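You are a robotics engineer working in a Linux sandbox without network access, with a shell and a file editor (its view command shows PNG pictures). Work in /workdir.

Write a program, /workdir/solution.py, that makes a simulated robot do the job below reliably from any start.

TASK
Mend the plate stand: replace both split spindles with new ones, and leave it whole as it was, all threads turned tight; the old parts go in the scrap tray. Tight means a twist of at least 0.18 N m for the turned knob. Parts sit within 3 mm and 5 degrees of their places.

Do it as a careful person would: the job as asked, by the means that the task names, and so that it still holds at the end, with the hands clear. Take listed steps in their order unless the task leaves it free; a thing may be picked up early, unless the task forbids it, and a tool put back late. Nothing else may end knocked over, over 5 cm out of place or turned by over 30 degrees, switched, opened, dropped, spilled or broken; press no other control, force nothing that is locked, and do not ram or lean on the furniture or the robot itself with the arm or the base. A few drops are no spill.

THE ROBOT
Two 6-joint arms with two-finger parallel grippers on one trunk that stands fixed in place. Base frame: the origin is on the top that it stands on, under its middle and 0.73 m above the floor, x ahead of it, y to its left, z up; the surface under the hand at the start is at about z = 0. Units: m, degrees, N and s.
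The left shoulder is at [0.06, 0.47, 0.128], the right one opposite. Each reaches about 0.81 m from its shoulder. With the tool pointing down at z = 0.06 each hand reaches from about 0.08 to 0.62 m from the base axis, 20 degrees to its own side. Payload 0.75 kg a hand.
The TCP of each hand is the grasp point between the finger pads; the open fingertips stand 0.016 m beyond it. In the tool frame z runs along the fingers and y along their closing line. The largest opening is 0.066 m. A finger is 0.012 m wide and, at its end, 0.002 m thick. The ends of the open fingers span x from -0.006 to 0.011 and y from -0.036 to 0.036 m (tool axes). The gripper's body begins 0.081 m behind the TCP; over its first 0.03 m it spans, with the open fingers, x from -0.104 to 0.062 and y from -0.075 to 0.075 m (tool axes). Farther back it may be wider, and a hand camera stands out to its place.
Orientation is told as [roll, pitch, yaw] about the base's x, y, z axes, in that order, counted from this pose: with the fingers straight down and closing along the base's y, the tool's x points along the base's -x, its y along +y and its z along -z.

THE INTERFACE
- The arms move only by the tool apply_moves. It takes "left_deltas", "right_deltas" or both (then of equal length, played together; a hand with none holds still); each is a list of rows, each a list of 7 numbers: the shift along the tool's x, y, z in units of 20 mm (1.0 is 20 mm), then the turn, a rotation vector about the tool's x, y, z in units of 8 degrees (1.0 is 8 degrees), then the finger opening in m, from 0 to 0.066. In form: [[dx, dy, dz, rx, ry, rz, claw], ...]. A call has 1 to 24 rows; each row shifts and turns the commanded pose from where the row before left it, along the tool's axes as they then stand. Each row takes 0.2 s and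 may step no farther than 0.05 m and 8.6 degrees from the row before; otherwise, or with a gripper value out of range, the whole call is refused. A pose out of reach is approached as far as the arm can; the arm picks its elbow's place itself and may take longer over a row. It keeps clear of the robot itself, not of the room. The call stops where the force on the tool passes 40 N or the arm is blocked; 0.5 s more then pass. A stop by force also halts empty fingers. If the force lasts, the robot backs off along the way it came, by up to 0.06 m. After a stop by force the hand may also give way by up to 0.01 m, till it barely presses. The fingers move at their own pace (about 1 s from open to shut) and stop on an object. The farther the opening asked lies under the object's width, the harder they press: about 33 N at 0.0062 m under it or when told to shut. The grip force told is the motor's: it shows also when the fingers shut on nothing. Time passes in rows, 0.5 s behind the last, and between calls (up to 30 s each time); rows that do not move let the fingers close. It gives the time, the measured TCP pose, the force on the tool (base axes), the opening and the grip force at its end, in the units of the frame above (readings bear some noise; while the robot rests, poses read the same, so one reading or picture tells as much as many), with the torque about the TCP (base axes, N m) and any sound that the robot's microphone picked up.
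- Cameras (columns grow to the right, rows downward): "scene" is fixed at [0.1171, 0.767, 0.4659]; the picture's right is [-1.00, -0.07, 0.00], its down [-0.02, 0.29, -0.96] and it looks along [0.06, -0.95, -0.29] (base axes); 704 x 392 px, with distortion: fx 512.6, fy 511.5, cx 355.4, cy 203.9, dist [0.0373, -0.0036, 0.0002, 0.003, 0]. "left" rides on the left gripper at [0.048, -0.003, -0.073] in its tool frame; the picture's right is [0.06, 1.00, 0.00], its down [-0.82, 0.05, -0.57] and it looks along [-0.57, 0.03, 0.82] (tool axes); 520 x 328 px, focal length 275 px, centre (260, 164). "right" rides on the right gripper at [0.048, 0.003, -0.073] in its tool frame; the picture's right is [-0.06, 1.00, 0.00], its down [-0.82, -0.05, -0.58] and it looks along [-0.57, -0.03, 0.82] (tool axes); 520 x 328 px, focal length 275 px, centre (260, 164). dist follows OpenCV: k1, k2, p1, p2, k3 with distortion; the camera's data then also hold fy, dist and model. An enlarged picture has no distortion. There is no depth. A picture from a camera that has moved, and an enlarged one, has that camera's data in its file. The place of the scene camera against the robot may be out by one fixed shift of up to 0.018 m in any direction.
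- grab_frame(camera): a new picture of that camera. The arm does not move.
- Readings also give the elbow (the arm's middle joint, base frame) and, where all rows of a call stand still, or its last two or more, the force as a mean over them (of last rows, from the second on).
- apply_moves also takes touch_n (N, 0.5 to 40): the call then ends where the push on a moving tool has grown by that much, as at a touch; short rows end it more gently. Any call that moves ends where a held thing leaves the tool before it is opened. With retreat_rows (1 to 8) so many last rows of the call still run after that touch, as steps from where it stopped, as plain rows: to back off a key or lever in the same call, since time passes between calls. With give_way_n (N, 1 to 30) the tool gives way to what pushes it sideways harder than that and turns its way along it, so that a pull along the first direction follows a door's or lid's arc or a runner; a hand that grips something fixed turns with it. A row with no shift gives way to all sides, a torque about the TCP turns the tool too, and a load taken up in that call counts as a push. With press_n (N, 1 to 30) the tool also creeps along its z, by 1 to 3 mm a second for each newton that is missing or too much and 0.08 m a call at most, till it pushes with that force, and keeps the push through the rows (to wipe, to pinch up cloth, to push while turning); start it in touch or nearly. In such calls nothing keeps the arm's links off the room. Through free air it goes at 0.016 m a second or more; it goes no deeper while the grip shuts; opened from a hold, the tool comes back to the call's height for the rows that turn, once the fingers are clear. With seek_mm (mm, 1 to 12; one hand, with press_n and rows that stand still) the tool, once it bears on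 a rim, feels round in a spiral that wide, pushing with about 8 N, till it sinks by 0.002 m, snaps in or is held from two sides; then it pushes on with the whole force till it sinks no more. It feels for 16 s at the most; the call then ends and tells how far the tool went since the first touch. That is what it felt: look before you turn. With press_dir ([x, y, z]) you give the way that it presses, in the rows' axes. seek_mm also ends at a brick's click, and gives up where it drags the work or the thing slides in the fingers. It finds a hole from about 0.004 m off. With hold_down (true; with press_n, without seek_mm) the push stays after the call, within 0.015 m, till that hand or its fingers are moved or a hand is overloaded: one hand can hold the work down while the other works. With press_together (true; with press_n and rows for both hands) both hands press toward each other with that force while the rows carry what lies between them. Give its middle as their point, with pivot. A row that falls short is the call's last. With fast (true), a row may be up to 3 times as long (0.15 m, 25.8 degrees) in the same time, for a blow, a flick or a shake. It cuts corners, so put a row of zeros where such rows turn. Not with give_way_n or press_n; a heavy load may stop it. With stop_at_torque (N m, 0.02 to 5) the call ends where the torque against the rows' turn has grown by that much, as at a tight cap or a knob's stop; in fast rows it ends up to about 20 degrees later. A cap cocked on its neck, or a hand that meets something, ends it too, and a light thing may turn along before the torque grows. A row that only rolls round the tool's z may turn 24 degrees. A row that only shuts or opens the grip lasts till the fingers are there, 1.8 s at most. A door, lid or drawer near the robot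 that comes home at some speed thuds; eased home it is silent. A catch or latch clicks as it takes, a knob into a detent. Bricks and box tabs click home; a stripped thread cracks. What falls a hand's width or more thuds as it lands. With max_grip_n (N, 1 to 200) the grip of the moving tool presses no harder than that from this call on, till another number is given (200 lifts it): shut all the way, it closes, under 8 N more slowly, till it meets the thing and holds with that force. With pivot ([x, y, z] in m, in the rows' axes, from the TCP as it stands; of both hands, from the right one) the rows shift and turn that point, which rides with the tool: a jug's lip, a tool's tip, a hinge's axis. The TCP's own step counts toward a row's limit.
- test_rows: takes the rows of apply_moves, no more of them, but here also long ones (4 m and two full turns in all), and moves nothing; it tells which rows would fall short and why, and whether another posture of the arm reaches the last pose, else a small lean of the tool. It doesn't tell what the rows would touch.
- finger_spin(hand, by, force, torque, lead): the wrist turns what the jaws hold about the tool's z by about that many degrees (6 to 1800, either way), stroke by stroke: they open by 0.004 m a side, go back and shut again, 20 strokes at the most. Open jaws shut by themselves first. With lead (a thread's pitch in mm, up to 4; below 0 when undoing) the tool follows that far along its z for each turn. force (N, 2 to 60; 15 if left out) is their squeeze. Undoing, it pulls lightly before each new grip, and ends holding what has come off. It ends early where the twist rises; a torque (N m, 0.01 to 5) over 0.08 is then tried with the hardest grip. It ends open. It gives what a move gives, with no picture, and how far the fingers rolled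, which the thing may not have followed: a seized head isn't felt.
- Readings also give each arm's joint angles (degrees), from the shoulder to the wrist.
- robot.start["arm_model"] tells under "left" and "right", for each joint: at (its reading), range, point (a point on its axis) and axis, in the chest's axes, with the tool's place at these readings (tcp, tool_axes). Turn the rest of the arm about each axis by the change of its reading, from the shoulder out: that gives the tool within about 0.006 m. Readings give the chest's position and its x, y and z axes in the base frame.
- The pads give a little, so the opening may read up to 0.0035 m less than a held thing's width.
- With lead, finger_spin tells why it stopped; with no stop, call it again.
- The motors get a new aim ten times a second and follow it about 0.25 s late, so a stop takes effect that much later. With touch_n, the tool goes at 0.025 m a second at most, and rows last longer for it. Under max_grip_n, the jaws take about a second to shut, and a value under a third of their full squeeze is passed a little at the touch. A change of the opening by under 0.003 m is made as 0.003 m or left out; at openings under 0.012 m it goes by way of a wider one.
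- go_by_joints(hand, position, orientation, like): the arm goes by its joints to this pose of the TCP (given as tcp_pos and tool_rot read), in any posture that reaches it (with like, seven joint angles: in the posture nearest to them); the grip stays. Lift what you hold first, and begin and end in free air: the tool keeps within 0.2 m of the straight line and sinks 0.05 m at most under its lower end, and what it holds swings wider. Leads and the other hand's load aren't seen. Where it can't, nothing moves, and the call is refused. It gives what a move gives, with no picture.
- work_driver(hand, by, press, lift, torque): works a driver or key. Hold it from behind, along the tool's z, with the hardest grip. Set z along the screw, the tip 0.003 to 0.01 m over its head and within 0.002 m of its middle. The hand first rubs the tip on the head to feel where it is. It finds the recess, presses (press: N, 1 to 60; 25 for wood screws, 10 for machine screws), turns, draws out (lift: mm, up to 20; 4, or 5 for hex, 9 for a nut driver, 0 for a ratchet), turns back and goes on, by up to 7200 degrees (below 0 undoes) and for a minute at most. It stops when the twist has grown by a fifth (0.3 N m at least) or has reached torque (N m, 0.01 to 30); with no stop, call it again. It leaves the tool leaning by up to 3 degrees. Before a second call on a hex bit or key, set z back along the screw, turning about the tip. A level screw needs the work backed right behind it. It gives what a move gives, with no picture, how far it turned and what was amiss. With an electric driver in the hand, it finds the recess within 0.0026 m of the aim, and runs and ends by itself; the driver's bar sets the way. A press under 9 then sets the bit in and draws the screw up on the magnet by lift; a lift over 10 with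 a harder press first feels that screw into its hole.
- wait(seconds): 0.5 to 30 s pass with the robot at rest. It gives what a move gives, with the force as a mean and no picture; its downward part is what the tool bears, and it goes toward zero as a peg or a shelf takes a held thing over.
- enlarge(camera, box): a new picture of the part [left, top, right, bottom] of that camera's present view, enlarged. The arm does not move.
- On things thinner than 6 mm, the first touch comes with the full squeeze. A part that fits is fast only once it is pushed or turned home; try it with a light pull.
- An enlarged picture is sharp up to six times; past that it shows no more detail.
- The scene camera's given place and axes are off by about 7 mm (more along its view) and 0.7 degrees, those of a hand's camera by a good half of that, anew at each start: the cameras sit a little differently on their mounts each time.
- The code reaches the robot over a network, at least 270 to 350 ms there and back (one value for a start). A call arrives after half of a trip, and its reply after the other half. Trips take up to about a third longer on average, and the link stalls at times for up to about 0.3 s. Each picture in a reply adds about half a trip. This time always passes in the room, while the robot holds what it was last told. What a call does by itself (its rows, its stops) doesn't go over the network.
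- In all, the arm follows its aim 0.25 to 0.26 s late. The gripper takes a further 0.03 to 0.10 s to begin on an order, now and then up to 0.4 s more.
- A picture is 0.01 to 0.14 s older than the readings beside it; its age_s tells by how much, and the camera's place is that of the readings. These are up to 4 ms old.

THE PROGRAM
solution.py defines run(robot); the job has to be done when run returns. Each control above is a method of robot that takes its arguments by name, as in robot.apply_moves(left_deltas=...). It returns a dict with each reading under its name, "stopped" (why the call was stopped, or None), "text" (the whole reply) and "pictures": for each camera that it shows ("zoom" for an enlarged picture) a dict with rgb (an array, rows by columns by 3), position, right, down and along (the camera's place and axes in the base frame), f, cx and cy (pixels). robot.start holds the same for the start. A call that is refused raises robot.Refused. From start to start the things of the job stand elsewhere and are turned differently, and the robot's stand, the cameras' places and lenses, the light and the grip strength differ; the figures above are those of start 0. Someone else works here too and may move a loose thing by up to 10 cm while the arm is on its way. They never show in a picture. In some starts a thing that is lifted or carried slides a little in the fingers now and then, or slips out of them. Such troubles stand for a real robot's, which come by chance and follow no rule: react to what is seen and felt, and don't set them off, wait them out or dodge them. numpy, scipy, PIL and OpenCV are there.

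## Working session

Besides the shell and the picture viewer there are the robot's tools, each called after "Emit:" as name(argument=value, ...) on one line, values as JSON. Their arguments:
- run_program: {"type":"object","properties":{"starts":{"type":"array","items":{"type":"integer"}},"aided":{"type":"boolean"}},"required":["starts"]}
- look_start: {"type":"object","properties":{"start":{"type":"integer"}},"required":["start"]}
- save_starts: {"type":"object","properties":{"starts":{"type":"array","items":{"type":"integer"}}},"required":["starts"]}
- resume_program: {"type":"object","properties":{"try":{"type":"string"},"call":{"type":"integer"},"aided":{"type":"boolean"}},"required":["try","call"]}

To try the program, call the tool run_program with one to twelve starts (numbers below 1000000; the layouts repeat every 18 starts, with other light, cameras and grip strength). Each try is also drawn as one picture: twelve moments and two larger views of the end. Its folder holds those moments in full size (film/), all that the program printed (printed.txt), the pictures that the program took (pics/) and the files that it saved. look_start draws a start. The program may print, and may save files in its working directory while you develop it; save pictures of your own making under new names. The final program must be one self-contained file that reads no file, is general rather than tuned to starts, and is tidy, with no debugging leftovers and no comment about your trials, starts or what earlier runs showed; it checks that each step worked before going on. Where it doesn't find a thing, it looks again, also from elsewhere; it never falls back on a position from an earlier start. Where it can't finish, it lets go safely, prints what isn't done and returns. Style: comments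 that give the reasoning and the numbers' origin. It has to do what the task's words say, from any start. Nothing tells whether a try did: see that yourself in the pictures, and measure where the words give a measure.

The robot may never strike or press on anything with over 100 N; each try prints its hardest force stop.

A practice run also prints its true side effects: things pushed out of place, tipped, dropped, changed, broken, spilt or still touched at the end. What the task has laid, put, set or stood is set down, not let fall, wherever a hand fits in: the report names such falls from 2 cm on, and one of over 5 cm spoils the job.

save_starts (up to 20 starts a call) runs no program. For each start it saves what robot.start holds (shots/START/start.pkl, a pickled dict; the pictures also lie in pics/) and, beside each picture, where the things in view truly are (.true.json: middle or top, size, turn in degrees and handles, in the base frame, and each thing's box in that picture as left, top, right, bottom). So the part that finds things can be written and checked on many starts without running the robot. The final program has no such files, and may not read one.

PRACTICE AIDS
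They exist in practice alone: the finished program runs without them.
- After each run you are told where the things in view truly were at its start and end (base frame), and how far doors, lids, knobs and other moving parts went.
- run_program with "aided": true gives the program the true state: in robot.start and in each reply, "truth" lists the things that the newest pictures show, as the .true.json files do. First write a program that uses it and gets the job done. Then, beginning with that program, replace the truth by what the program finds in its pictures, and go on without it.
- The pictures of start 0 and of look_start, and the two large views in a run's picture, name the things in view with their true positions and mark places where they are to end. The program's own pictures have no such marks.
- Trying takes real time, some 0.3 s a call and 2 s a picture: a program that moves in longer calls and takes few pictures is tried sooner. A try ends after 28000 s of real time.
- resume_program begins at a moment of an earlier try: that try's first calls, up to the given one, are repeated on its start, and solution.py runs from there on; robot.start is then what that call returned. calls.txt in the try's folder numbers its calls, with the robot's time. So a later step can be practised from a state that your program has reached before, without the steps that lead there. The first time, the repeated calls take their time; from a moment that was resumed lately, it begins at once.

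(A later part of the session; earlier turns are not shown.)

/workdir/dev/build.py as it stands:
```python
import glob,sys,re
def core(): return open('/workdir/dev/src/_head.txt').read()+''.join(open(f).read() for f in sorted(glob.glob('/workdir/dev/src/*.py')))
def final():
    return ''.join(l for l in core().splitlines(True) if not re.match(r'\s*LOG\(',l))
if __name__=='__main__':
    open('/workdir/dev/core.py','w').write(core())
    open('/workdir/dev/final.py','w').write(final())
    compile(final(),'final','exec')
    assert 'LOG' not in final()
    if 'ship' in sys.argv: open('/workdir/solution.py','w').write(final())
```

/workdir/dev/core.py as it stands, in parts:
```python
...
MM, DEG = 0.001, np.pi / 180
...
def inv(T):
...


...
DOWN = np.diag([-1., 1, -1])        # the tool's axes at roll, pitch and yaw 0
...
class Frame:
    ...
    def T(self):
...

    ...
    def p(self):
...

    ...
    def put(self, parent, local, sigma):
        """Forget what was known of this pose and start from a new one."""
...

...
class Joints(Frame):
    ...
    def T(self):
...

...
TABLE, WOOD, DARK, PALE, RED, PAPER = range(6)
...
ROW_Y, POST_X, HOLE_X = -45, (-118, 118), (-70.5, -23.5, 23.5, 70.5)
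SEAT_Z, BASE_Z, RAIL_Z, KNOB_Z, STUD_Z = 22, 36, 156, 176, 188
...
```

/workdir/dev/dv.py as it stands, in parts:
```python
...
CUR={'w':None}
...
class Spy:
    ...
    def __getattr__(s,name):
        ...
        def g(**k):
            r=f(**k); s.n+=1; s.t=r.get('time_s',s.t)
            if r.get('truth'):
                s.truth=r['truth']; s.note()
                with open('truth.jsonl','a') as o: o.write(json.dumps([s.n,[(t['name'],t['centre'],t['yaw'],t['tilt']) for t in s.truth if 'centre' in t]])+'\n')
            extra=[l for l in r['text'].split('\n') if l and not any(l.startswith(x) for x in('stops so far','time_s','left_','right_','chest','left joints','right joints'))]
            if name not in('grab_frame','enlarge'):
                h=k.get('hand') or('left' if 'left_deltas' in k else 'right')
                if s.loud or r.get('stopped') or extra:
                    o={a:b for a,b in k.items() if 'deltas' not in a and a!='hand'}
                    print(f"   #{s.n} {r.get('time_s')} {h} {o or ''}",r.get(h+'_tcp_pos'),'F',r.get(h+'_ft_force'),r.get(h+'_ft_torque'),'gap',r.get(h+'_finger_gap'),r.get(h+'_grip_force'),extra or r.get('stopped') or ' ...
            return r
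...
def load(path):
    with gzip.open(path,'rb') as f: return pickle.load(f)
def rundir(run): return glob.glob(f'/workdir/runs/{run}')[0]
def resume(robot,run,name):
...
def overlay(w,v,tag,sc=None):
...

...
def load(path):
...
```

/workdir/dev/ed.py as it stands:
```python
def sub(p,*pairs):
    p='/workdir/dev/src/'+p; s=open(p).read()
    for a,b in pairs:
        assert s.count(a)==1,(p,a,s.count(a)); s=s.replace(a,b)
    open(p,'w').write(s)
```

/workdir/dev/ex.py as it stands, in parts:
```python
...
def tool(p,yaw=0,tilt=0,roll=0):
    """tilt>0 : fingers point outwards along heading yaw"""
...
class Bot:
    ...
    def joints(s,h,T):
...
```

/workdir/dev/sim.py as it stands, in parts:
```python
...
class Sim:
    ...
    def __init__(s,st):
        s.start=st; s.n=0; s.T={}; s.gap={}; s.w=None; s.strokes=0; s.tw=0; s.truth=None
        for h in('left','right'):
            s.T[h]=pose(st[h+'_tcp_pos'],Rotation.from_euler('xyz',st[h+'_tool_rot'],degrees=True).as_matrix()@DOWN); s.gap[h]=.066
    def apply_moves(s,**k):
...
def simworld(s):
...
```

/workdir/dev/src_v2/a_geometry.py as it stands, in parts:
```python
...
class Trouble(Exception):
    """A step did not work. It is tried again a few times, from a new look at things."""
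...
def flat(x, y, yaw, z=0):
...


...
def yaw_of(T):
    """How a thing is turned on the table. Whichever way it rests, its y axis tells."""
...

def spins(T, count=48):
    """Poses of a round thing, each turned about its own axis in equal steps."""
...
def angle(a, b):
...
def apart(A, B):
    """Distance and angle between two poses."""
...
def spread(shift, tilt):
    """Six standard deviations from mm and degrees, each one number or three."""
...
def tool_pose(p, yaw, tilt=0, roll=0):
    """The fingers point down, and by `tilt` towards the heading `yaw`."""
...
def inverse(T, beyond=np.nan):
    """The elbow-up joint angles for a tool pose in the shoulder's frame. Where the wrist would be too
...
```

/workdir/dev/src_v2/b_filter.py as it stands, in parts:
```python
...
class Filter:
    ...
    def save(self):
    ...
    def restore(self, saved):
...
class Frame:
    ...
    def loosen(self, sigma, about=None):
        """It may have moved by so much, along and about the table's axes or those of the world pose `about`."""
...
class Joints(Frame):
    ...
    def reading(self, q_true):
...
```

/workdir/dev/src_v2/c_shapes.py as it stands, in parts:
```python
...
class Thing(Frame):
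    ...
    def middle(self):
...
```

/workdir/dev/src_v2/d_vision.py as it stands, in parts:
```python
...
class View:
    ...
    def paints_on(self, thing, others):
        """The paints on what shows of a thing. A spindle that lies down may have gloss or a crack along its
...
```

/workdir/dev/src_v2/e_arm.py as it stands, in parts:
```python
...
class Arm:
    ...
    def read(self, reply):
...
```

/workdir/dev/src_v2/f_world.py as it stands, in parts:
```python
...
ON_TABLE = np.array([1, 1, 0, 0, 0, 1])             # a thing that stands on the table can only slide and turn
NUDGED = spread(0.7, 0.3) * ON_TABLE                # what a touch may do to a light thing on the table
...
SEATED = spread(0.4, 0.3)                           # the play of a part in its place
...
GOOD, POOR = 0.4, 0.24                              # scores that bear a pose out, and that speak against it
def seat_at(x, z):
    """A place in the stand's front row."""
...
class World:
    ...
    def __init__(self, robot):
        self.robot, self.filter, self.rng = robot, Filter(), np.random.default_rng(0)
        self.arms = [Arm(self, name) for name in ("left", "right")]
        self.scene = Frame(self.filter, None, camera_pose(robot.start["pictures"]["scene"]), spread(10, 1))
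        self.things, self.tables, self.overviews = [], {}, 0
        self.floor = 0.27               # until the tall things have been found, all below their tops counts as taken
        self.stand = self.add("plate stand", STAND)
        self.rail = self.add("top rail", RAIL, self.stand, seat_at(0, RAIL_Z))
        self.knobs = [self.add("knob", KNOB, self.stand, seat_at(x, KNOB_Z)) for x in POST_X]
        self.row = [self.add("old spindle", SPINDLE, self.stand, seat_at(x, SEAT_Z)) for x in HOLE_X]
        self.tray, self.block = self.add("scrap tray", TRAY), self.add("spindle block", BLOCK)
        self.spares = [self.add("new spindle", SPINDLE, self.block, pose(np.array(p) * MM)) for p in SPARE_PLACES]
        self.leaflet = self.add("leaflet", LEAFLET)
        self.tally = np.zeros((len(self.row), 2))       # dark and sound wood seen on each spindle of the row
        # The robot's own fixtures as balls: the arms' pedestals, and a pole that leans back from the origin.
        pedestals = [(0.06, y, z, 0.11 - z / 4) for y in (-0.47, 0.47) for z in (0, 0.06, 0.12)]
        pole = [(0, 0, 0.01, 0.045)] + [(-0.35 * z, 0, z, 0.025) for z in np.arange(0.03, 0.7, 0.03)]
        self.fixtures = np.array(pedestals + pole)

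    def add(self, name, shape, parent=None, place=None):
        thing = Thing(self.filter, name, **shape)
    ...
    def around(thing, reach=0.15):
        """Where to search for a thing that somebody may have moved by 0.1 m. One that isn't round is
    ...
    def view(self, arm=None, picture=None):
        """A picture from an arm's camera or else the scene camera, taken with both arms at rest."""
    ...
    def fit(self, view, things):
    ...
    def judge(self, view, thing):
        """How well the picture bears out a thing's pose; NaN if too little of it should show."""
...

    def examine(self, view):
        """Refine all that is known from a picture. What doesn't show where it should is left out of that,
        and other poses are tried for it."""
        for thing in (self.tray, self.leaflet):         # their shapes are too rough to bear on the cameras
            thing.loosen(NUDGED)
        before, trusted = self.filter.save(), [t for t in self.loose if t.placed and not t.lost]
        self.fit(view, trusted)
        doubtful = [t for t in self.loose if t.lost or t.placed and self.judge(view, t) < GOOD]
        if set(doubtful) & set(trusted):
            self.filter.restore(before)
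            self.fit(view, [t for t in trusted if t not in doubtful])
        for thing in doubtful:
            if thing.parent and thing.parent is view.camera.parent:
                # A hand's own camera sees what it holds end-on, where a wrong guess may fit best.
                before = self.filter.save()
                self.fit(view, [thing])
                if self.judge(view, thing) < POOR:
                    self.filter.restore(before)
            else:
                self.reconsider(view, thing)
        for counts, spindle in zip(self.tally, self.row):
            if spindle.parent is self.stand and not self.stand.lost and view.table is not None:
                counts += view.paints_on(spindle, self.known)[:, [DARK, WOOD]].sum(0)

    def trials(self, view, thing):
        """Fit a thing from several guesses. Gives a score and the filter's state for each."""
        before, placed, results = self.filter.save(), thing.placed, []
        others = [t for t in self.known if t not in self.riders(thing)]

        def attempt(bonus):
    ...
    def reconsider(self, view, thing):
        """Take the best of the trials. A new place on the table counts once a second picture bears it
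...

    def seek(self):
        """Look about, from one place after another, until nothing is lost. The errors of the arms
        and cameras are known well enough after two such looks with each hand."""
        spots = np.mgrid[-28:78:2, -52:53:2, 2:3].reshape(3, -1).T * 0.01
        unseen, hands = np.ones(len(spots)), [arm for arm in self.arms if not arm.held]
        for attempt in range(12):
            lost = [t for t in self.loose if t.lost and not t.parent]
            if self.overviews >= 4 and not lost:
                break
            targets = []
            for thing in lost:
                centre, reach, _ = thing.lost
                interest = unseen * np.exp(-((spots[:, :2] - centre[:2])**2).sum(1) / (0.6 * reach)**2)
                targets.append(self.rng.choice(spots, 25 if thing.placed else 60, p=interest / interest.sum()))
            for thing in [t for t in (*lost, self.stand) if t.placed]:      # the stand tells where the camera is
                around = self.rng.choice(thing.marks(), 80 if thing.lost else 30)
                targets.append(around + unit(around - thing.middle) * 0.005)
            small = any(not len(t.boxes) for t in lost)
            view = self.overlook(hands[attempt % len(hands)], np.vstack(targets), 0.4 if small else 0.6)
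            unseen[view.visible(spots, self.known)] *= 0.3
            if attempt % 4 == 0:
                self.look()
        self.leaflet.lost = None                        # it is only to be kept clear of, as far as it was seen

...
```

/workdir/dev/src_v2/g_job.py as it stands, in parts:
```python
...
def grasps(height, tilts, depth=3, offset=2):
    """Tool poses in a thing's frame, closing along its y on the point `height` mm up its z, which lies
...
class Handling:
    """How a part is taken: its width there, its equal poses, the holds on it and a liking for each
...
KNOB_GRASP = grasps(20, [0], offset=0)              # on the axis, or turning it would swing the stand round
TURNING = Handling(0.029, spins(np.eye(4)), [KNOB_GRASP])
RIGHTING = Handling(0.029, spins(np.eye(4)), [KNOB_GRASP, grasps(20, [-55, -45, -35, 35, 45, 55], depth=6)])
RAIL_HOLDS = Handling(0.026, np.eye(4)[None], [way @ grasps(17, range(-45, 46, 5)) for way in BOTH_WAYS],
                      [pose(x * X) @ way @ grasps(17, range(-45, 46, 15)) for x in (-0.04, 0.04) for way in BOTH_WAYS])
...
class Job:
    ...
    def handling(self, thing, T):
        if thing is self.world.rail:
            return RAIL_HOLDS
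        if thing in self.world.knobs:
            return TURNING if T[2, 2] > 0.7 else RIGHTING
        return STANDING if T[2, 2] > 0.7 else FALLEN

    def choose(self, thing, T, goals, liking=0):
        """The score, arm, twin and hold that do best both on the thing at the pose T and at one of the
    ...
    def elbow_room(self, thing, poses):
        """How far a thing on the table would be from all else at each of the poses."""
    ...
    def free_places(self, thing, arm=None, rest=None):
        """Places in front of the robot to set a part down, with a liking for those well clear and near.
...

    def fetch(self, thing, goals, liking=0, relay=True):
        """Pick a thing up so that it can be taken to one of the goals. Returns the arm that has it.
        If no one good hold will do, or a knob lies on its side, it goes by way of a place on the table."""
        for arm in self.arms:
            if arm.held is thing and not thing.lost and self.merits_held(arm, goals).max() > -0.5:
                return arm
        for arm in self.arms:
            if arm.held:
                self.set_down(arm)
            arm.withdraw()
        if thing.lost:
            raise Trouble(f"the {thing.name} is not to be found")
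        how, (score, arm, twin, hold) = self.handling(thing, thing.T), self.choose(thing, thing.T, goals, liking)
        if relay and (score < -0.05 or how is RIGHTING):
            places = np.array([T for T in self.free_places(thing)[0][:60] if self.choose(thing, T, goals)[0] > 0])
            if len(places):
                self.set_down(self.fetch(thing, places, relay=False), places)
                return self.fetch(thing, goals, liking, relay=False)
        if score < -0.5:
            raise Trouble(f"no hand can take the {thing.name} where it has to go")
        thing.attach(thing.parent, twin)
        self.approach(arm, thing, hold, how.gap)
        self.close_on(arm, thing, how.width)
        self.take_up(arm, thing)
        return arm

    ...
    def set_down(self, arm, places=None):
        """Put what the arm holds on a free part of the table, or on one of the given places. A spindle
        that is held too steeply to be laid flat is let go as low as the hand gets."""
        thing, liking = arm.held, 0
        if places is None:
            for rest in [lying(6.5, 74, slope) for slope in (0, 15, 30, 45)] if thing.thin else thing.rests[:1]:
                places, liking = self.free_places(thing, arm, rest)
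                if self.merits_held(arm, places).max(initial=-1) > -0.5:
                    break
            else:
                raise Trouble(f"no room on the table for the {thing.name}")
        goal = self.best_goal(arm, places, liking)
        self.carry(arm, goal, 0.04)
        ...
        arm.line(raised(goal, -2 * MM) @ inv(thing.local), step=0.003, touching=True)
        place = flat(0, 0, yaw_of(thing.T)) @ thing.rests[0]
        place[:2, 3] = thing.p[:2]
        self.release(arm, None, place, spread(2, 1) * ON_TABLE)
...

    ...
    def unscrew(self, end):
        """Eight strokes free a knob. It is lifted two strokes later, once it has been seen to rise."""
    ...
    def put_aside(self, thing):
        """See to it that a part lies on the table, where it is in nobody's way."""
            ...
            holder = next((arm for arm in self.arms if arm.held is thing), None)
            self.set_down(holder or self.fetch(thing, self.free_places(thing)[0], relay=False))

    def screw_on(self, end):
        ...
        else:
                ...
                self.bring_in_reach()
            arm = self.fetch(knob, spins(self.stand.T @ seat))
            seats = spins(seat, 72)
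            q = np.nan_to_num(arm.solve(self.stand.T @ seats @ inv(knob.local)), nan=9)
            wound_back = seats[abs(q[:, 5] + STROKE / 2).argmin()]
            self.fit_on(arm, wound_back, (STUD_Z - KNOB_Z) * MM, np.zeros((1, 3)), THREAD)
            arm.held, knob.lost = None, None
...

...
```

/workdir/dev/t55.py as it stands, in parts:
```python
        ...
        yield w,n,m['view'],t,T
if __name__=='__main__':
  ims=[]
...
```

```bash
cd /workdir/dev; cat > replay.py <<'EOF'
"""replays the opening looks of saved runs under the present code"""
from dv import *
import sys,copy
def reply(w):
    out={}
    for a in w.arms:
        out.update({a.name+'_tcp_pos':a.reading[:3,3],a.name+'_tool_rot':Rotation.from_matrix(a.reading[:3,:3]@DOWN).as_euler('xyz',degrees=True),a.name+'_finger_gap':a.gap,a.name+'_grip_force':0,a.name+'_ft_force':np.zeros(3),a.name+'_ft_torque':np.zeros(3)})
    return out
class R: n=0
def views(run,extra=2):
    f=sorted(glob.glob(run+'/v*.gz')); _,n1,_=load(run+'/step1.gz')
    k=sum(int(x[-7:-3])<=n1 for x in f); return f[:k+extra],k
def replay(run,seed,loud=False,extra=2,order=None,pics=None):
    builtins.LOG=(lambda *a:print('     ',*[(round(x,3) if isinstance(x,float) else x) for x in a])) if loud else (lambda *a:None)
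    f,k=views(run,extra); w,_,m=load(f[0]); w.robot=R(); w.rng=np.random.default_rng(seed); w.anchored=set(); w.overviews=0
    if order is not None: f=[f[0]]+[f[1:k][i] for i in order(k-1)]+f[k:]
    out=[]
    for x in f:
        w0,n,m=load(x); v0=m['view']; w.read(reply(w0))
        arm=next((a for a,b in zip(w.arms,w0.arms) if b.camera is v0.camera),None); w.overviews+=arm is not None
        v=w.view(arm,dict(rgb=v0.rgb,f=v0.f,cx=v0.centre[0]+.5,cy=v0.centre[1]+.5))
        if loud: print('  view',n,arm.name if arm else 'scene')
        w.examine(v); out.append((arm.name[0] if arm else 's')+('%.0f'%(100*w.judge(v,w.stand)) if w.stand.placed else '-')+''.join(t.name.split()[-1][0].upper() for t in w.loose if t.lost and t is not w.leaflet))
        if pics is not None: pics.append(overlay(w,v,str(n)))
    return w,out
def against(w,run):
    """camera errors against the calibration at the run's end"""
    f=sorted(glob.glob(run+'/step*.gz'),key=lambda x:int(x.split('step')[-1][:-3]))[-1]; w1,_,_=load(f); out=[]
    for a,b in zip(w.arms,w1.arms):
        q=inverse(inv(a.shoulder)@tool_pose((.25,a.shoulder[1,3]*.15,.25),0)); e=[]
        for x in(a,b): x.joints.q=q; x.tool.local=np.eye(4); e.append(x.camera.T)
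        d,t=apart(*e); out.append('%.0f/%.1f'%(d*1000,t/DEG))
    return ' '.join(out)
if __name__=='__main__':
    runs=[os.path.dirname(x) for x in sorted(glob.glob('/workdir/runs/*/step1.gz')) if os.path.exists(os.path.dirname(x)+'/v0000.gz') and '/041' not in x]
    part,seed=int(sys.argv[1]),int(sys.argv[2])
    for run in runs[part::2]:
        order=(lambda n:np.random.default_rng(seed).permutation(n)) if seed else None
        w,out=replay(run,seed,order=order); print(run[-12:],' '.join(out),'|',against(w,run),flush=True)
EOF
export OPENBLAS_NUM_THREADS=1; time (python3 replay.py 0 0 > /tmp/a 2>&1 & python3 replay.py 1 0 > /tmp/b 2>&1; wait); cat /tmp/a /tmp/b | sort
```

```text
           ^^^^^^^^^^^^^^
           ^^^^^^^^^^^^^^
          ~~~~~~^^^^^^^^^^^^^^^^^^^^^^
          ~~~~~~^^^^^^^^^^^^^^^^^^^^^^
    if not arm.calibrated and self.overviews <= 4:  # a finger may have stood before something dark
    if not arm.calibrated and self.overviews <= 4:  # a finger may have stood before something dark
    v=w.view(arm,dict(rgb=v0.rgb,f=v0.f,cx=v0.centre[0]+.5,cy=v0.centre[1]+.5))
    v=w.view(arm,dict(rgb=v0.rgb,f=v0.f,cx=v0.centre[0]+.5,cy=v0.centre[1]+.5))
    w,out=replay(run,seed,order=order); print(run[-12:],' '.join(out),'|',against(w,run),flush=True)
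    w,out=replay(run,seed,order=order); print(run[-12:],' '.join(out),'|',against(w,run),flush=True)
  File "/workdir/dev/core.py", line 1207, in view
  File "/workdir/dev/core.py", line 1207, in view
  File "/workdir/dev/replay.py", line 21, in replay
  File "/workdir/dev/replay.py", line 21, in replay
  File "/workdir/dev/replay.py", line 39, in <module>
  File "/workdir/dev/replay.py", line 39, in <module>
AttributeError: 'Arm' object has no attribute 'calibrated'
AttributeError: 'Arm' object has no attribute 'calibrated'
Traceback (most recent call last):
Traceback (most recent call last):
real	0m12.787s
user	0m20.255s
sys	0m3.175s
```

```bash
cd /workdir/dev; echo "Arm.calibrated=True" >> dv.py; export OPENBLAS_NUM_THREADS=1; time (python3 replay.py 0 0 > /tmp/a 2>&1 & python3 replay.py 1 0 > /tmp/b 2>&1; wait); cat /tmp/a /tmp/b | sort
```

```text
Still running in the background as job /tmp/bash_jobs.1000/2f03870fead6 (pid 10606).
```

```bash
cat /tmp/bash_jobs.1000/2f03870fead6/stdout /tmp/bash_jobs.1000/2f03870fead6/stderr; cp /tmp/bash_jobs.1000/2f03870fead6/stdout /tmp/replay_old.txt; cd /workdir; grep -o '\["turned knob", [^]]*\], [^]]*\]' runs/049_start606/truth.jsonl | tail -4
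```

```text
042_start301 s-7STB l49T s61T r50T l49 r66 l60 l57 | 3/0.3 4/0.5
042_start302 s18STB l48 s54 r61 l39 rnan r56 r52 | 4/1.1 5/0.4
043_start303 s2STB l44 s41 r38 l51 r38 r50 r43 | 6/0.4 8/0.4
043_start304 s29STB l43T s49 r58 l51 r37 r54 r58 | 3/0.3 4/0.3
043_start305 s50STB l43T s55 r56 l52 r55 r62 r64 | 4/0.4 2/0.1
043_start306 s-3STB l52 s54 r50 l48 r44 l60 l59 | 2/0.3 3/0.1
043_start307 s2STB l50 s49 r49 l42 r60 r63 r66 | 5/0.8 6/0.5
043_start308 s-5STB l54T s42 r49 l51 r52 l44 s45 l58 l55 | 4/0.7 10/1.0
043_start309 s-0STB l43T s49T r55T l48 r55 r64 r52 | 3/0.2 4/0.3
043_start310 s3STB l61 s53 r46 l47 r51 l60 l58 | 2/0.3 2/0.4
043_start311 s-STB l-25SB s16SB r51 l46 r40 l54 l52 | 3/0.5 2/0.4
043_start312 s-STB l-3S s5S r63 l46 r43 l50 l49 | 3/0.6 2/0.1
043_start313 s-STB l-23STB s48TB r39T l51 r47 l53 l57 | 2/0.2 3/0.5
043_start314 s-STB l-9SB s-3SB r48 l55 r54 l49 s31 l61 l57 | 2/0.2 1/0.2
046_start420 s-10STB l53 s42 r55 l52 r60 l45 s44 r51 l61 l59 | 3/0.2 3/0.0
046_start421 s25STB l49 s52 r49 l37 r47 l54 l52 | 2/0.2 4/0.6
046_start422 s-STB l-24S s9S r46 l47 r53 l43 s38 r47 l57 l56 | 1/0.4 4/0.6
046_start423 s-STB l2ST s-8ST r52 l46 r58 l62 l63 | 1/0.4 3/0.5
046_start424 s-13STB l46T s43 r40 l42 r53 l49 l49 | 4/0.2 8/0.5
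046_start425 s13STB l40 s50 r55 l41 r54 l47 l47 | 2/0.3 3/0.6
048_start501 s-STB l19STB s-4SB r44B l46 r54 r65 r54 | 7/0.5 6/0.2
048_start503 s-STB l-2S s5S r55 l47 r51 r55 r51 | 4/0.8 1/0.3
049_start600 s-STB l2SB s0SB r64B l-3STB r58T l24 s9STB r44 l-1SB l-2SB | 16/2.1 9/0.7
049_start601 s9STB l56 s49 r43 l53 r44 l59 l62 | 2/0.2 4/0.5
049_start602 s-STB l0S s-1S r49 l42 r46 lnan s28 r48T l54 l62 l59 | 2/0.3 2/0.3
049_start603 s7STB l45T s46 r50T l59 r63 l64 l62 | 5/0.2 4/0.4
049_start604 s4STB l53 s57 r53 l42 r47 l48 l47 | 6/0.7 6/0.9
049_start605 s-STB l-1S s-2S r56 l47 r49 l49 l50 | 1/0.6 0/0.1
049_start606 s-1STB l52 s41 r53 l54 r46 l53 l62 | 7/0.4 7/0.8
049_start607 s-24STB l55T s49 r43 l51 r52 l62 l62 | 2/0.3 2/0.3
049_start608 s17STB l42 s52 r54 l50 r57 r59 r54 | 5/0.4 4/0.5
049_start609 s5STB l46B s49B r61 l53 r44 r55 r52 | 3/0.2 3/0.2
049_start610 s9STB l48T s48 r54 l59 r67 r58 r65 | 3/0.4 2/0.3
049_start611 s-STB l-0S s-3S r51 l47 r54 r60 r59 | 1/0.3 1/0.2

real	11m10.285s
user	17m54.580s
sys	2m0.459s
["turned knob", [0.169, 0.092, 0.193], -162.0, 0]
["turned knob", [0.326, -0.387, 0.014], 125.0, 90]
["turned knob", [0.169, 0.092, 0.193], -162.0, 0]
["turned knob", [0.326, -0.387, 0.014], 125.0, 90]
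```

```bash
cd /workdir/dev; cat > /tmp/e3.py <<'EOF'
from ed import sub
sub('f_world.py',
('''        self.things, self.tables, self.overviews = [], {}, 0
''','''        self.things, self.tables = [], {}
        self.anchored = set()           # the cameras that have had a good view of the stand
        self.overviews = self.upsets = 0    # looks from above, and how often the stand was not where it should be
'''),
('''        self.fixtures = np.array(pedestals + pole)
''','''        self.fixtures = np.array(pedestals + pole)
        self.unlearnt = self.filter.save()
'''),
('''    def examine(self, view):
        """Refine all that is known from a picture. What doesn't show where it should is left out of that,
        and other poses are tried for it."""
        for thing in (self.tray, self.leaflet):         # their shapes are too rough to bear on the cameras
            thing.loosen(NUDGED)
        before, trusted = self.filter.save(), [t for t in self.loose if t.placed and not t.lost]
        self.fit(view, trusted)
        doubtful = [t for t in self.loose if t.lost or t.placed and self.judge(view, t) < GOOD]
''','''    def examine(self, view):
        """Take a picture in. Until a camera has seen the stand, its errors are too large for the plainer
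        things: they would fit in wrong places and mislead it."""
        things, stand, trusted = self.loose, self.stand, not self.stand.lost
        if view.camera not in self.anchored:
            before = self.filter.save()
            self.refine(view, [stand])
            if stand.lost:
                return
            if not self.judge(view, stand) > GOOD:
                self.filter.restore(before)
                return
            self.anchored.add(view.camera)
            things.remove(stand)
        for thing in (self.tray, self.leaflet):         # their shapes are too rough to bear on the cameras
            thing.loosen(NUDGED)
        self.refine(view, things)
        self.upsets += bool(trusted and stand.lost)
        for counts, spindle in zip(self.tally, self.row):
            if spindle.parent is stand and not stand.lost and view.table is not None:
                counts += view.paints_on(spindle, self.known)[:, [DARK, WOOD]].sum(0)

    def refine(self, view, things):
        """Fit the things to a picture. What doesn't show where it should is left out of that, and other
        poses are tried for it."""
        before, trusted = self.filter.save(), [t for t in things if t.placed and not t.lost]
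        self.fit(view, trusted)
        doubtful = [t for t in things if t.lost or t.placed and self.judge(view, t) < GOOD]
'''),
('''                self.reconsider(view, thing)
        for counts, spindle in zip(self.tally, self.row):
            if spindle.parent is self.stand and not self.stand.lost and view.table is not None:
                counts += view.paints_on(spindle, self.known)[:, [DARK, WOOD]].sum(0)
''','''                self.reconsider(view, thing)
'''),
('''    def seek(self):
''','''    def unlearn(self):
        """Drop all that was learnt of the arms and cameras, and doubt where the things are."""
        places = [(thing, thing.parent, thing.local) for thing in self.things]
        self.filter.restore(self.unlearnt)
        for thing, parent, local in places:
            thing.put(parent, local, SEATED if parent else spread(15, 4) * ON_TABLE)
            thing.lost = None if parent else self.around(thing)
        self.anchored, self.overviews, self.upsets = set(), 0, 0
        for arm in self.arms:
            arm.calibrated = False
        LOG('UNLEARN')

    def seek(self):
'''),
('''        for attempt in range(12):
            lost = [t for t in self.loose if t.lost and not t.parent]
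            if self.overviews >= 4 and not lost:
                break
''','''        for attempt in range(12):
            # If the stand seems to move again and again, a wrong match has more likely misled the filter.
            if self.upsets >= 2 and len(hands) == 2:
                self.unlearn()
            lost = [t for t in self.loose if t.lost and not t.parent]
            if self.overviews >= 4 and not lost and all(arm.camera in self.anchored for arm in hands):
                break
'''),
)
sub('g_job.py',
('''TURNING = Handling(0.029, spins(np.eye(4)), [KNOB_GRASP])
RIGHTING = Handling(0.029, spins(np.eye(4)), [KNOB_GRASP, grasps(20, [-55, -45, -35, 35, 45, 55], depth=6)])
''','''TURNING = Handling(0.029, spins(np.eye(4)), [KNOB_GRASP], [grasps(20, [*range(-135, 0, 15), *range(15, 136, 15)], 6)])
'''),
('''            return TURNING if T[2, 2] > 0.7 else RIGHTING
''','''            return TURNING
'''),
('''    def fetch(self, thing, goals, liking=0, relay=True):
        """Pick a thing up so that it can be taken to one of the goals. Returns the arm that has it.
        If no one good hold will do, or a knob lies on its side, it goes by way of a place on the table."""
''','''    def fetch(self, thing, goals, liking=0, relays=2):
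        """Pick a thing up so that it can be taken to one of the goals. Returns the arm that has it.
        If no one good hold will do, it goes by way of a better place on the table. If no hold at all takes it
        there, as with a knob that has fallen over and points the wrong way, it is first turned as it lies."""
'''),
('''        how, (score, arm, twin, hold) = self.handling(thing, thing.T), self.choose(thing, thing.T, goals, liking)
        if relay and (score < -0.05 or how is RIGHTING):
            places = np.array([T for T in self.free_places(thing)[0][:60] if self.choose(thing, T, goals)[0] > 0])
            if len(places):
                self.set_down(self.fetch(thing, places, relay=False), places)
                return self.fetch(thing, goals, liking, relay=False)
''','''        how, (score, arm, twin, hold) = self.handling(thing, thing.T), self.choose(thing, thing.T, goals, liking)
        if relays and score < (-0.05 if relays == 2 else -0.5):
            places = self.free_places(thing, rest=thing.rests[0 if relays == 2 else -1])[0][:60]
            scores = np.array([self.choose(thing, T, goals)[0] for T in places])
            places = places[scores > max(scores.max(initial=-1) - 0.012, score + 0.05, -0.5)]
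            if len(places):
                self.set_down(self.fetch(thing, places, relays=relays - 1), places)
                return self.fetch(thing, goals, liking, relays=0)
'''),
('''self.fetch(thing, self.free_places(thing)[0], relay=False))''','''self.fetch(thing, self.free_places(thing)[0], relays=0))'''),
('''        place = flat(0, 0, yaw_of(thing.T)) @ thing.rests[0]
''','''        place = flat(0, 0, yaw_of(thing.T)) @ thing.rests[(thing.rests[:, 2, :3] @ goal[2, :3]).argmax()]
'''),
)
EOF
PYTHONPATH=. python3 /tmp/e3.py; python3 build.py; sed -i 's/w.anchored=set(); w.overviews=0/w.anchored=set(); w.overviews=w.upsets=0/' replay.py
cat > t60.py <<'EOF'
from replay import *
for run in sys.argv[2:]:
    run=glob.glob(f'/workdir/runs/{run}')[0]
    w,out=replay(run,int(sys.argv[1]),loud=True); print(run[-12:],' '.join(out),'|',against(w,run),flush=True)
EOF
export OPENBLAS_NUM_THREADS=1; python3 t60.py 0 049_start600
```

```text
  view 0 scene
      reconsider plate stand True [0.09 0.06 0.05] 0.241
  view 5 left
      reconsider plate stand True [0.48 0.18 0.01] 0.287
  view 6 scene
      reconsider plate stand True [0.31 0.29 0.29 0.28 0.22 0.2 ] 0.024
  view 11 right
      reconsider plate stand True [0.64 0.64 0.63 0.64 0.44 0.4 ] 0.029
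      reconsider scrap tray True [0.5  0.25 0.24] 0.379
      reconsider spindle block True [0.65 0.64 0.18] 0.275
      reconsider leaflet True [0.78 0.5  0.34] 0.635
  view 16 left
      reconsider scrap tray True [0.65] 0.099
      reconsider spindle block True [0.57 0.57 0.56 0.57 0.55 0.2 ] 0.005
      reconsider leaflet True [0.75 0.75 0.75 0.08 0.03 0.02] 0.005
  view 21 right
      reconsider scrap tray True [0.7  0.68 0.43 0.12 0.12 0.11] 0.135
  view 26 left
      reconsider scrap tray True [0.98 0.96 0.95 0.95 0.96 0.07] 0.003
  view 27 scene
      reconsider plate stand False [0.3  0.3  0.29 0.29 0.28 0.2 ] 0.002
  view 32 right
  view 40 left
  view 46 left
049_start600 s-STB l-3STB s-3STB r64TB l44T r58T l54 s-1 r45 l60 l50 | 54/6.4 9/0.8
```

```bash
cd /workdir/dev; cat > /tmp/e4.py <<'EOF'
from ed import sub
sub('g_job.py',
("if thing.thin else thing.rests[:1]:","if thing.thin else thing.rests:"),
('''            arm = self.fetch(knob, spins(self.stand.T @ seat))
''','''            arm = self.fetch(knob, spins(self.stand.T @ seat))
            if angle(knob.local[:3, 2], -Z) > 12 * DEG:
                self.set_down(arm)
                raise Trouble("a knob was not held along its axis")
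'''),
)
EOF
PYTHONPATH=. python3 /tmp/e4.py; python3 build.py
cat > t61.py <<'EOF'
"""parts that have been moved by up to 10 cm: does the planner get them?"""
from sim import *
import sys,copy
builtins.LOG=lambda *a:None
def clone(w,j):
    st=w.robot.start; w.robot.start=None; w2,j2=pickle.loads(pickle.dumps((w,j))); w.robot.start=st; CUR['w']=w2; return w2,j2
rng=np.random.default_rng(int(sys.argv[1])); what=sys.argv[2]
for s in map(int,sys.argv[3:]):
    w=simworld(s); j=Job(w); t0=time.time(); w.floor=0; w.anchored={a.camera for a in w.arms}
    for t in w.loose: t.lost=None
    w.overviews=9; j.holes=[0,2]
    j.unscrew(0); j.unscrew(1); j.put_aside(w.rail)
    print('layout',s,[np.round(t.middle[:2]*1000) for t in(*w.knobs,w.rail)],flush=True)
    for trial in range(6):
        w2,j2=clone(w,j); end=trial%2
        t=w2.rail if what=='rail' else w2.knobs[end]
        if what!='rail': w2.rail.put(w2.stand,seat_at(0,RAIL_Z),SEATED)
        while True:
            a,r=rng.uniform(0,7),rng.uniform(.06,.1); p=t.p[:2]+r*np.array([np.cos(a),np.sin(a)])
            T=flat(*p,rng.uniform(0,7))@t.rests[-1 if what=='lying' else 0] if what!='rail' else flat(*p,yaw_of(t.T)+rng.uniform(-.5,.5))
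            if j2.elbow_room(t,T[None])[0]>.01 and p[0]>0: break
        t.put(None,T,SEATED); n=[0]; sd=j2.set_down
        def set_down(*a): n[0]+=1; sd(*a)
        j2.set_down=set_down; t0=time.time()
        try:
            goals=(w2.stand.T@seat_at(0,RAIL_Z))[None] if what=='rail' else spins(w2.stand.T@seat_at(POST_X[end],KNOB_Z))
            arm=j2.fetch(t,goals); res=f'ok{n[0]} {arm.name[0]}'+(f' {angle(t.local[:3,2],-Z)/DEG:.0f} {np.linalg.norm(t.local[:2,3])*1000:.0f}')
        except Trouble as e: res=f'FAIL {e} room {j2.elbow_room(t,T[None])[0]*1000:.0f}'
        print('   ',np.round(p*1000),res,'%.0fs'%(time.time()-t0),end=';',flush=True)
    print()
EOF
export OPENBLAS_NUM_THREADS=1; (timeout 560 python3 t61.py 0 knob $(seq 0 17) > /tmp/a 2>&1 &  timeout 560 python3 t61.py 0 rail $(seq 0 17) > /tmp/b 2>&1; wait); cat /tmp/a /tmp/b | cut -c1-430
```

```text
layout 0 [array([327., 192.]), array([ 201., -125.]), array([ 378., -378.])]
    [309. 123.] ok1 l 0 0 10s;    [ 260. -142.] ok1 r 0 0 11s;    [359. 281.] ok0 l 0 0 0s;    [162. -58.] ok1 r 0 0 11s;    [383. 258.] ok0 l 0 0 0s;    [ 108. -149.] ok1 r 0 0 11s;
layout 1 [array([183., 294.]), array([ 348., -287.]), array([ 344., -375.])]
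    [116. 343.] ok1 l 0 0 9s;    [ 309. -350.] ok0 r 0 0 0s;    [252. 290.] ok0 l 0 0 0s;    [ 426. -236.] ok1 r 0 0 8s;    [173. 388.] ok1 l 0 0 8s;    [ 301. -240.] ok0 r 0 0 0s;
layout 2 [array([247., 198.]), array([ 324., -354.]), array([353., 283.])]
    [299. 153.] ok1 l 0 0 10s;    [ 259. -333.] ok0 r 0 0 0s;    [203. 141.] ok1 l 0 0 9s;    [ 341. -257.] ok0 r 0 0 0s;    [310. 255.] ok0 l 0 0 0s;    [ 226. -348.] ok0 r 0 0 0s;
layout 3 [array([147., 225.]), array([ 357., -366.]), array([358., 240.])]
    [ 63. 239.] ok1 l 0 0 9s;    [ 281. -393.] ok0 r 0 0 0s;    [ 60. 246.] ok1 l 0 0 10s;    [ 433. -426.] ok0 r 0 0 0s;    [ 84. 179.] ok1 l 0 0 9s;    [ 402. -432.] ok0 r 0 0 0s;
layout 4 [array([326., 209.]), array([ 201., -112.]), array([ 367., -373.])]
    [410. 250.] ok0 l 0 0 0s;    [144. -60.] ok1 r 0 0 11s;    [277. 158.] ok1 l 0 0 11s;    [165. -37.] ok1 r 0 0 10s;    [393. 161.] ok1 l 0 0 9s;    [111. -89.] ok1 r 0 0 9s;
layout 5 [array([374., 341.]), array([274., 378.]), array([ 304., -132.])]
    [442. 372.] ok0 l 0 0 1s;    [349. 383.] ok0 l 0 0 1s;    [364. 271.] ok0 l 0 0 1s;    [336. 399.] ok0 l 0 0 1s;    [443. 372.] ok0 l 0 0 1s;    [179. 351.] ok2 l 0 0 14s;
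layout 6 [array([344., 210.]), array([ 296., -379.]), array([ 379., -351.])]
    [305. 269.] ok0 l 0 0 0s;    [ 376. -389.] ok0 r 0 0 0s;    [401. 256.] ok0 l 0 0 0s;    [ 387. -391.] ok0 r 0 0 0s;    [433. 250.] ok0 l 0 0 0s;    [ 363. -397.] ok0 r 0 0 0s;
layout 7 [array([247., 207.]), array([ 256., -378.]), array([ 149., -152.])]
    [157. 242.] ok0 l 0 0 1s;    [ 214. -432.] ok0 r 0 0 1s;    [192. 175.] ok0 l 0 0 1s;    [ 217. -424.] ok0 r 0 0 1s;    [317. 252.] ok0 l 0 0 1s;    [ 204. -444.] ok1 r 0 0 8s;
layout 8 [array([240., 190.]), array([ 182., -121.]), array([ 306., -355.])]
    [310. 229.] ok0 l 0 0 0s;    [207. -50.] ok0 r 0 0 1s;    [263. 131.] ok1 l 0 0 8s;    [237. -90.] ok1 r 0 0 10s;    [218. 113.] ok1 l 0 0 10s;    [ 102. -128.] ok1 r 0 0 8s;
layout 9 [array([281., 143.]), array([ 322., -379.]), array([174., 243.])]
    [348. 193.] ok0 l 0 0 0s;    [ 232. -400.] ok0 r 0 0 0s;    [350. 111.] ok0 l 0 0 0s;    [ 345. -468.] ok0 r 0 0 0s;    [223. 214.] ok0 l 0 0 0s;    [ 367. -462.] ok0 r 0 0 0s;
layout 10 [array([359., 213.]), array([ 296., -379.]), array([ 379., -351.])]
    [379. 122.] ok1 l 0 0 10s;    [ 367. -408.] ok0 r 0 0 0s;    [428. 253.] ok0 l 0 0 0s;    [ 374. -370.] ok0 r 0 0 0s;    [374. 142.] ok1 l 0 0 11s;    [ 254. -427.] ok0 r 0 0 0s;
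layout 11 [array([199.,  79.]), array([ 256., -378.]), array([ 379., -366.])]
    [267. 118.] ok1 l 0 0 13s;    [ 174. -364.] ok1 r 0 0 9s;    [283. 100.] ok1 l 0 0 13s;    [ 340. -379.] ok0 r 0 0 0s;    [221.  -1.] ok1 l 0 0 13s;    [ 205. -336.] ok0 r 0 0 0s;
layout 12 [array([135., 236.]), array([ 286., -379.]), array([372., 287.])]
    [176. 170.] ok1 l 0 0 11s;    [ 193. -402.] ok1 r 0 0 8s;    [146. 164.] ok1 l 0 0 10s;    [ 287. -453.] ok0 r 0 0 0s;    [199. 257.] ok0 l 0 0 0s;    [ 351. -367.] ok0 r 0 0 0s;
layout 13 [array([124., 254.]), array([ 296., -379.]), array([ 379., -351.])]
    [ 81. 213.] ok1 l 0 0 8s;    [ 321. -461.] ok0 r 0 0 0s;    [185. 289.] ok0 l 0 0 0s;    [ 203. -342.] ok0 r 0 0 0s;    [165. 327.] ok1 l 0 0 8s;    [ 369. -378.] ok0 r 0 0 0s;
layout 14 [array([189., 106.]), array([ 126., -273.]), array([222., 235.])]
    [175. 167.] ok0 l 0 0 0s;    [  85. -326.] ok1 r 0 0 8s;    [246. 159.] ok1 l 0 0 11s;    [ 149. -332.] ok1 r 0 0 8s;    [121.  69.] ok1 l 0 0 11s;    [  34. -284.] ok1 r 0 0 9s;
layout 15 [array([143., 197.]), array([ 266., -375.]), array([365., 319.])]
    [175. 142.] ok0 l 0 0 1s;    [ 202. -350.] ok0 r 0 0 0s;    [190. 234.] ok0 l 0 0 1s;    [ 322. -332.] ok0 r 0 0 0s;    [172. 275.] ok0 l 0 0 0s;    [ 295. -469.] ok0 r 0 0 0s;
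layout 16 [array([166., 169.]), array([ 203., -326.]), array([ 285., -375.])]
    [243. 222.] ok0 l 0 0 0s;    [ 288. -331.] ok0 r 0 0 0s;    [108. 133.] ok1 l 0 0 9s;    [ 202. -416.] ok0 r 0 0 0s;    [ 97. 131.] ok1 l 0 0 9s;    [ 134. -339.] ok1 r 0 0 9s;
layout 17 [array([243., 161.]), array([ 351., -369.]), array([255., 274.])]
    [173. 205.] ok0 l 0 0 0s;    [ 424. -348.] ok0 r 0 0 0s;    [338. 147.] ok0 l 0 0 0s;    [ 320. -429.] ok0 r 0 0 0s;    [314. 202.] ok0 l 0 0 0s;    [ 432. -327.] ok1 r 0 0 7s;
layout 0 [array([327., 192.]), array([ 201., -125.]), array([ 378., -378.])]
    [ 361. -446.] ok0 r 0 2 0s;    [ 470. -367.] ok0 r 0 2 0s;    [ 338. -457.] ok0 r 0 2 0s;    [ 468. -354.] ok0 r 0 2 0s;    [ 437. -395.] ok0 r 0 2 0s;    [ 434. -311.] ok0 r 0 2 0s;
layout 1 [array([183., 294.]), array([ 348., -287.]), array([ 344., -375.])]
    [ 314. -444.] ok0 r 0 2 0s;    [ 417. -327.] ok0 r 10 5 0s;    [ 352. -450.] ok0 r 0 2 0s;    [ 370. -451.] ok0 r 0 2 0s;    [ 413. -378.] ok0 r 0 2 0s;    [ 421. -323.] ok0 r 0 2 0s;
layout 2 [array([247., 198.]), array([ 324., -354.]), array([353., 283.])]
    [343. 377.] ok0 l 5 1 0s;    [306. 330.] ok0 l 10 5 0s;    [288. 304.] ok0 l 10 5 0s;    [309. 226.] ok0 l 5 1 0s;    [370. 379.] ok0 l 5 1 0s;    [416. 340.] ok0 l 5 1 0s;
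layout 3 [array([147., 225.]), array([ 357., -366.]), array([358., 240.])]
    [275. 254.] ok0 l 30 6 0s;    [432. 267.] ok0 l 35 12 0s;    [282. 213.] ok1 l 40 13 2s;    [271. 261.] ok1 l 40 13 3s;    [421. 255.] ok0 l 35 12 0s;    [455. 260.] ok0 l 40 13 0s;
layout 4 [array([326., 209.]), array([ 201., -112.]), array([ 367., -373.])]
    [ 463. -397.] ok0 r 0 2 0s;    [ 417. -288.] ok0 r 0 2 0s;    [ 435. -413.] ok0 r 0 2 0s;    [ 443. -433.] ok0 r 0 2 0s;    [ 304. -419.] ok0 r 0 2 0s;    [ 452. -348.] ok0 r 0 2 0s;
layout 5 [array([374., 341.]), array([274., 378.]), array([ 304., -132.])]
    [ 391. -115.] ok1 l 30 10 3s;    [ 349. -199.] ok1 l 30 10 3s;    [ 373. -137.] ok1 l 30 10 3s;    [268. -57.] ok1 l 40 13 3s;    [ 371. -180.] ok1 l 30 10 3s;    [ 372. -101.] ok0 l 25 9 1s;
layout 6 [array([344., 210.]), array([ 296., -379.]), array([ 379., -351.])]
    [ 330. -431.] ok0 r 0 2 0s;    [ 446. -389.] ok0 r 0 2 0s;    [ 454. -346.] ok0 r 0 2 0s;    [ 369. -421.] ok0 r 0 2 0s;    [ 441. -330.] ok0 r 0 2 0s;    [ 459. -360.] ok0 r 0 2 0s;
layout 7 [array([247., 207.]), array([ 256., -378.]), array([ 149., -152.])]
    [  59. -116.] FAIL no hand can take the top rail where it has to go room 16 21s;    [ 107. -205.] FAIL no hand can take the top rail where it has to go room 24 22s;    [  94. -183.] ok1 r 0 2 4s;    [ 109. -197.] ok1 r 0 2 3s;    [  97. -218.] ok1 r 0 2 3s;    [ 127. -228.] ok0 r 5 3 1s;
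layout 8 [array([240., 190.]), array([ 182., -121.]), array([ 306., -355.])]
    [ 375. -387.] ok0 r 0 2 0s;    [ 213. -338.] ok0 r 5 1 0s;    [ 329. -444.] ok0 r 0 2 0s;    [ 351. -438.] ok0 r 0 2 0s;    [ 326. -446.] ok0 r 0 2 0s;    [ 321. -425.] ok0 r 0 2 0s;
layout 9 [array([281., 143.]), array([ 322., -379.]), array([174., 243.])]
    [132. 195.] ok1 l 35 12 2s;    [242. 282.] ok0 l 35 12 0s;    [ 92. 258.] ok0 l 35 12 0s;    [258. 265.] ok0 l 35 12 0s;    [257. 243.] ok0 l 35 12 0s;    [ 97. 192.] ok0 l 30 7 0s;
layout 10 [array([359., 213.]), array([ 296., -379.]), array([ 379., -351.])]
    [ 421. -416.] ok0 r 0 2 0s;    [ 402. -259.] ok0 r 0 2 0s;    [ 391. -423.] ok0 r 0 2 0s;    [ 380. -425.] ok0 r 0 2 0s;    [ 445. -340.] ok0 r 0 2 0s;    [ 405. -433.] ok0 r 0 2 0s;
layout 11 [array([199.,  79.]), array([ 256., -378.]), array([ 379., -366.])]
    [ 420. -293.] ok0 r 5 3 0s;    [ 421. -307.] ok0 r 5 3 0s;    [ 402. -425.] ok0 r 5 3 0s;    [ 311. -403.] ok0 r 5 3 0s;    [ 411. -421.] ok0 r 5 3 0s;    [ 435. -324.] ok0 r 5 3 0s;
layout 12 [array([135., 236.]), array([ 286., -379.]), array([372., 287.])]
    [401. 365.] ok0 l 30 7 0s;    [402. 193.] ok0 l 20 4 0s;    [449. 340.] ok0 l 35 12 0s;    [457. 282.] ok0 l 35 12 0s;    [313. 251.] ok1 l 35 12 2s;    [403. 364.] ok0 l 35 12 0s;
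layout 13 [array([124., 254.]), array([ 296., -379.]), array([ 379., -351.])]
    [ 379. -442.] ok0 r 0 2 0s;    [ 354. -424.] ok0 r 0 2 0s;    [ 392. -434.] ok0 r 0 2 0s;    [ 404. -442.] ok0 r 0 2 0s;    [ 395. -267.] ok0 r 0 2 0s;    [ 349. -412.] ok0 r 0 2 0s;
layout 14 [array([189., 106.]), array([ 126., -273.]), array([222., 235.])]
    [136. 199.] ok0 l 25 5 0s;    [293. 276.] ok0 l 25 5 0s;    [303. 277.] ok0 l 25 5 0s;    [154. 260.] ok0 l 25 5 0s;    [154. 283.] ok0 l 25 5 0s;    [154. 287.] ok0 l 25 5 0s;
layout 15 [array([143., 197.]), array([ 266., -375.]), array([365., 319.])]
    [310. 267.] ok1 l 0 2 4s;    [299. 266.] ok1 l 0 2 3s;    [291. 356.] ok0 l 0 2 0s;    [461. 304.] ok0 l 0 2 0s;    [444. 326.] ok0 l 0 2 0s;    [448. 367.] ok0 l 0 2 0s;
layout 16 [array([166., 169.]), array([ 203., -326.]), array([ 285., -375.])]
    [ 248. -447.] ok0 r 35 12 0s;    [ 275. -445.] ok0 r 35 12 0s;    [ 335. -444.] ok0 r 35 12 0s;    [ 309. -451.] ok0 r 35 12 0s;    [ 347. -446.] ok0 r 35 12 0s;    [ 356. -390.] ok0 r 35 12 0s;
layout 17 [array([243., 161.]), array([ 351., -369.]), array([255., 274.])]
    [333. 275.] ok0 l 35 12 0s;    [217. 332.] ok0 l 35 12 0s;    [321. 273.] ok0 l 30 7 0s;    [296. 321.] ok0 l 35 12 0s;    [292. 358.] ok0 l 30 6 0s;    [200. 316.] ok0 l 35 12 0s;
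```

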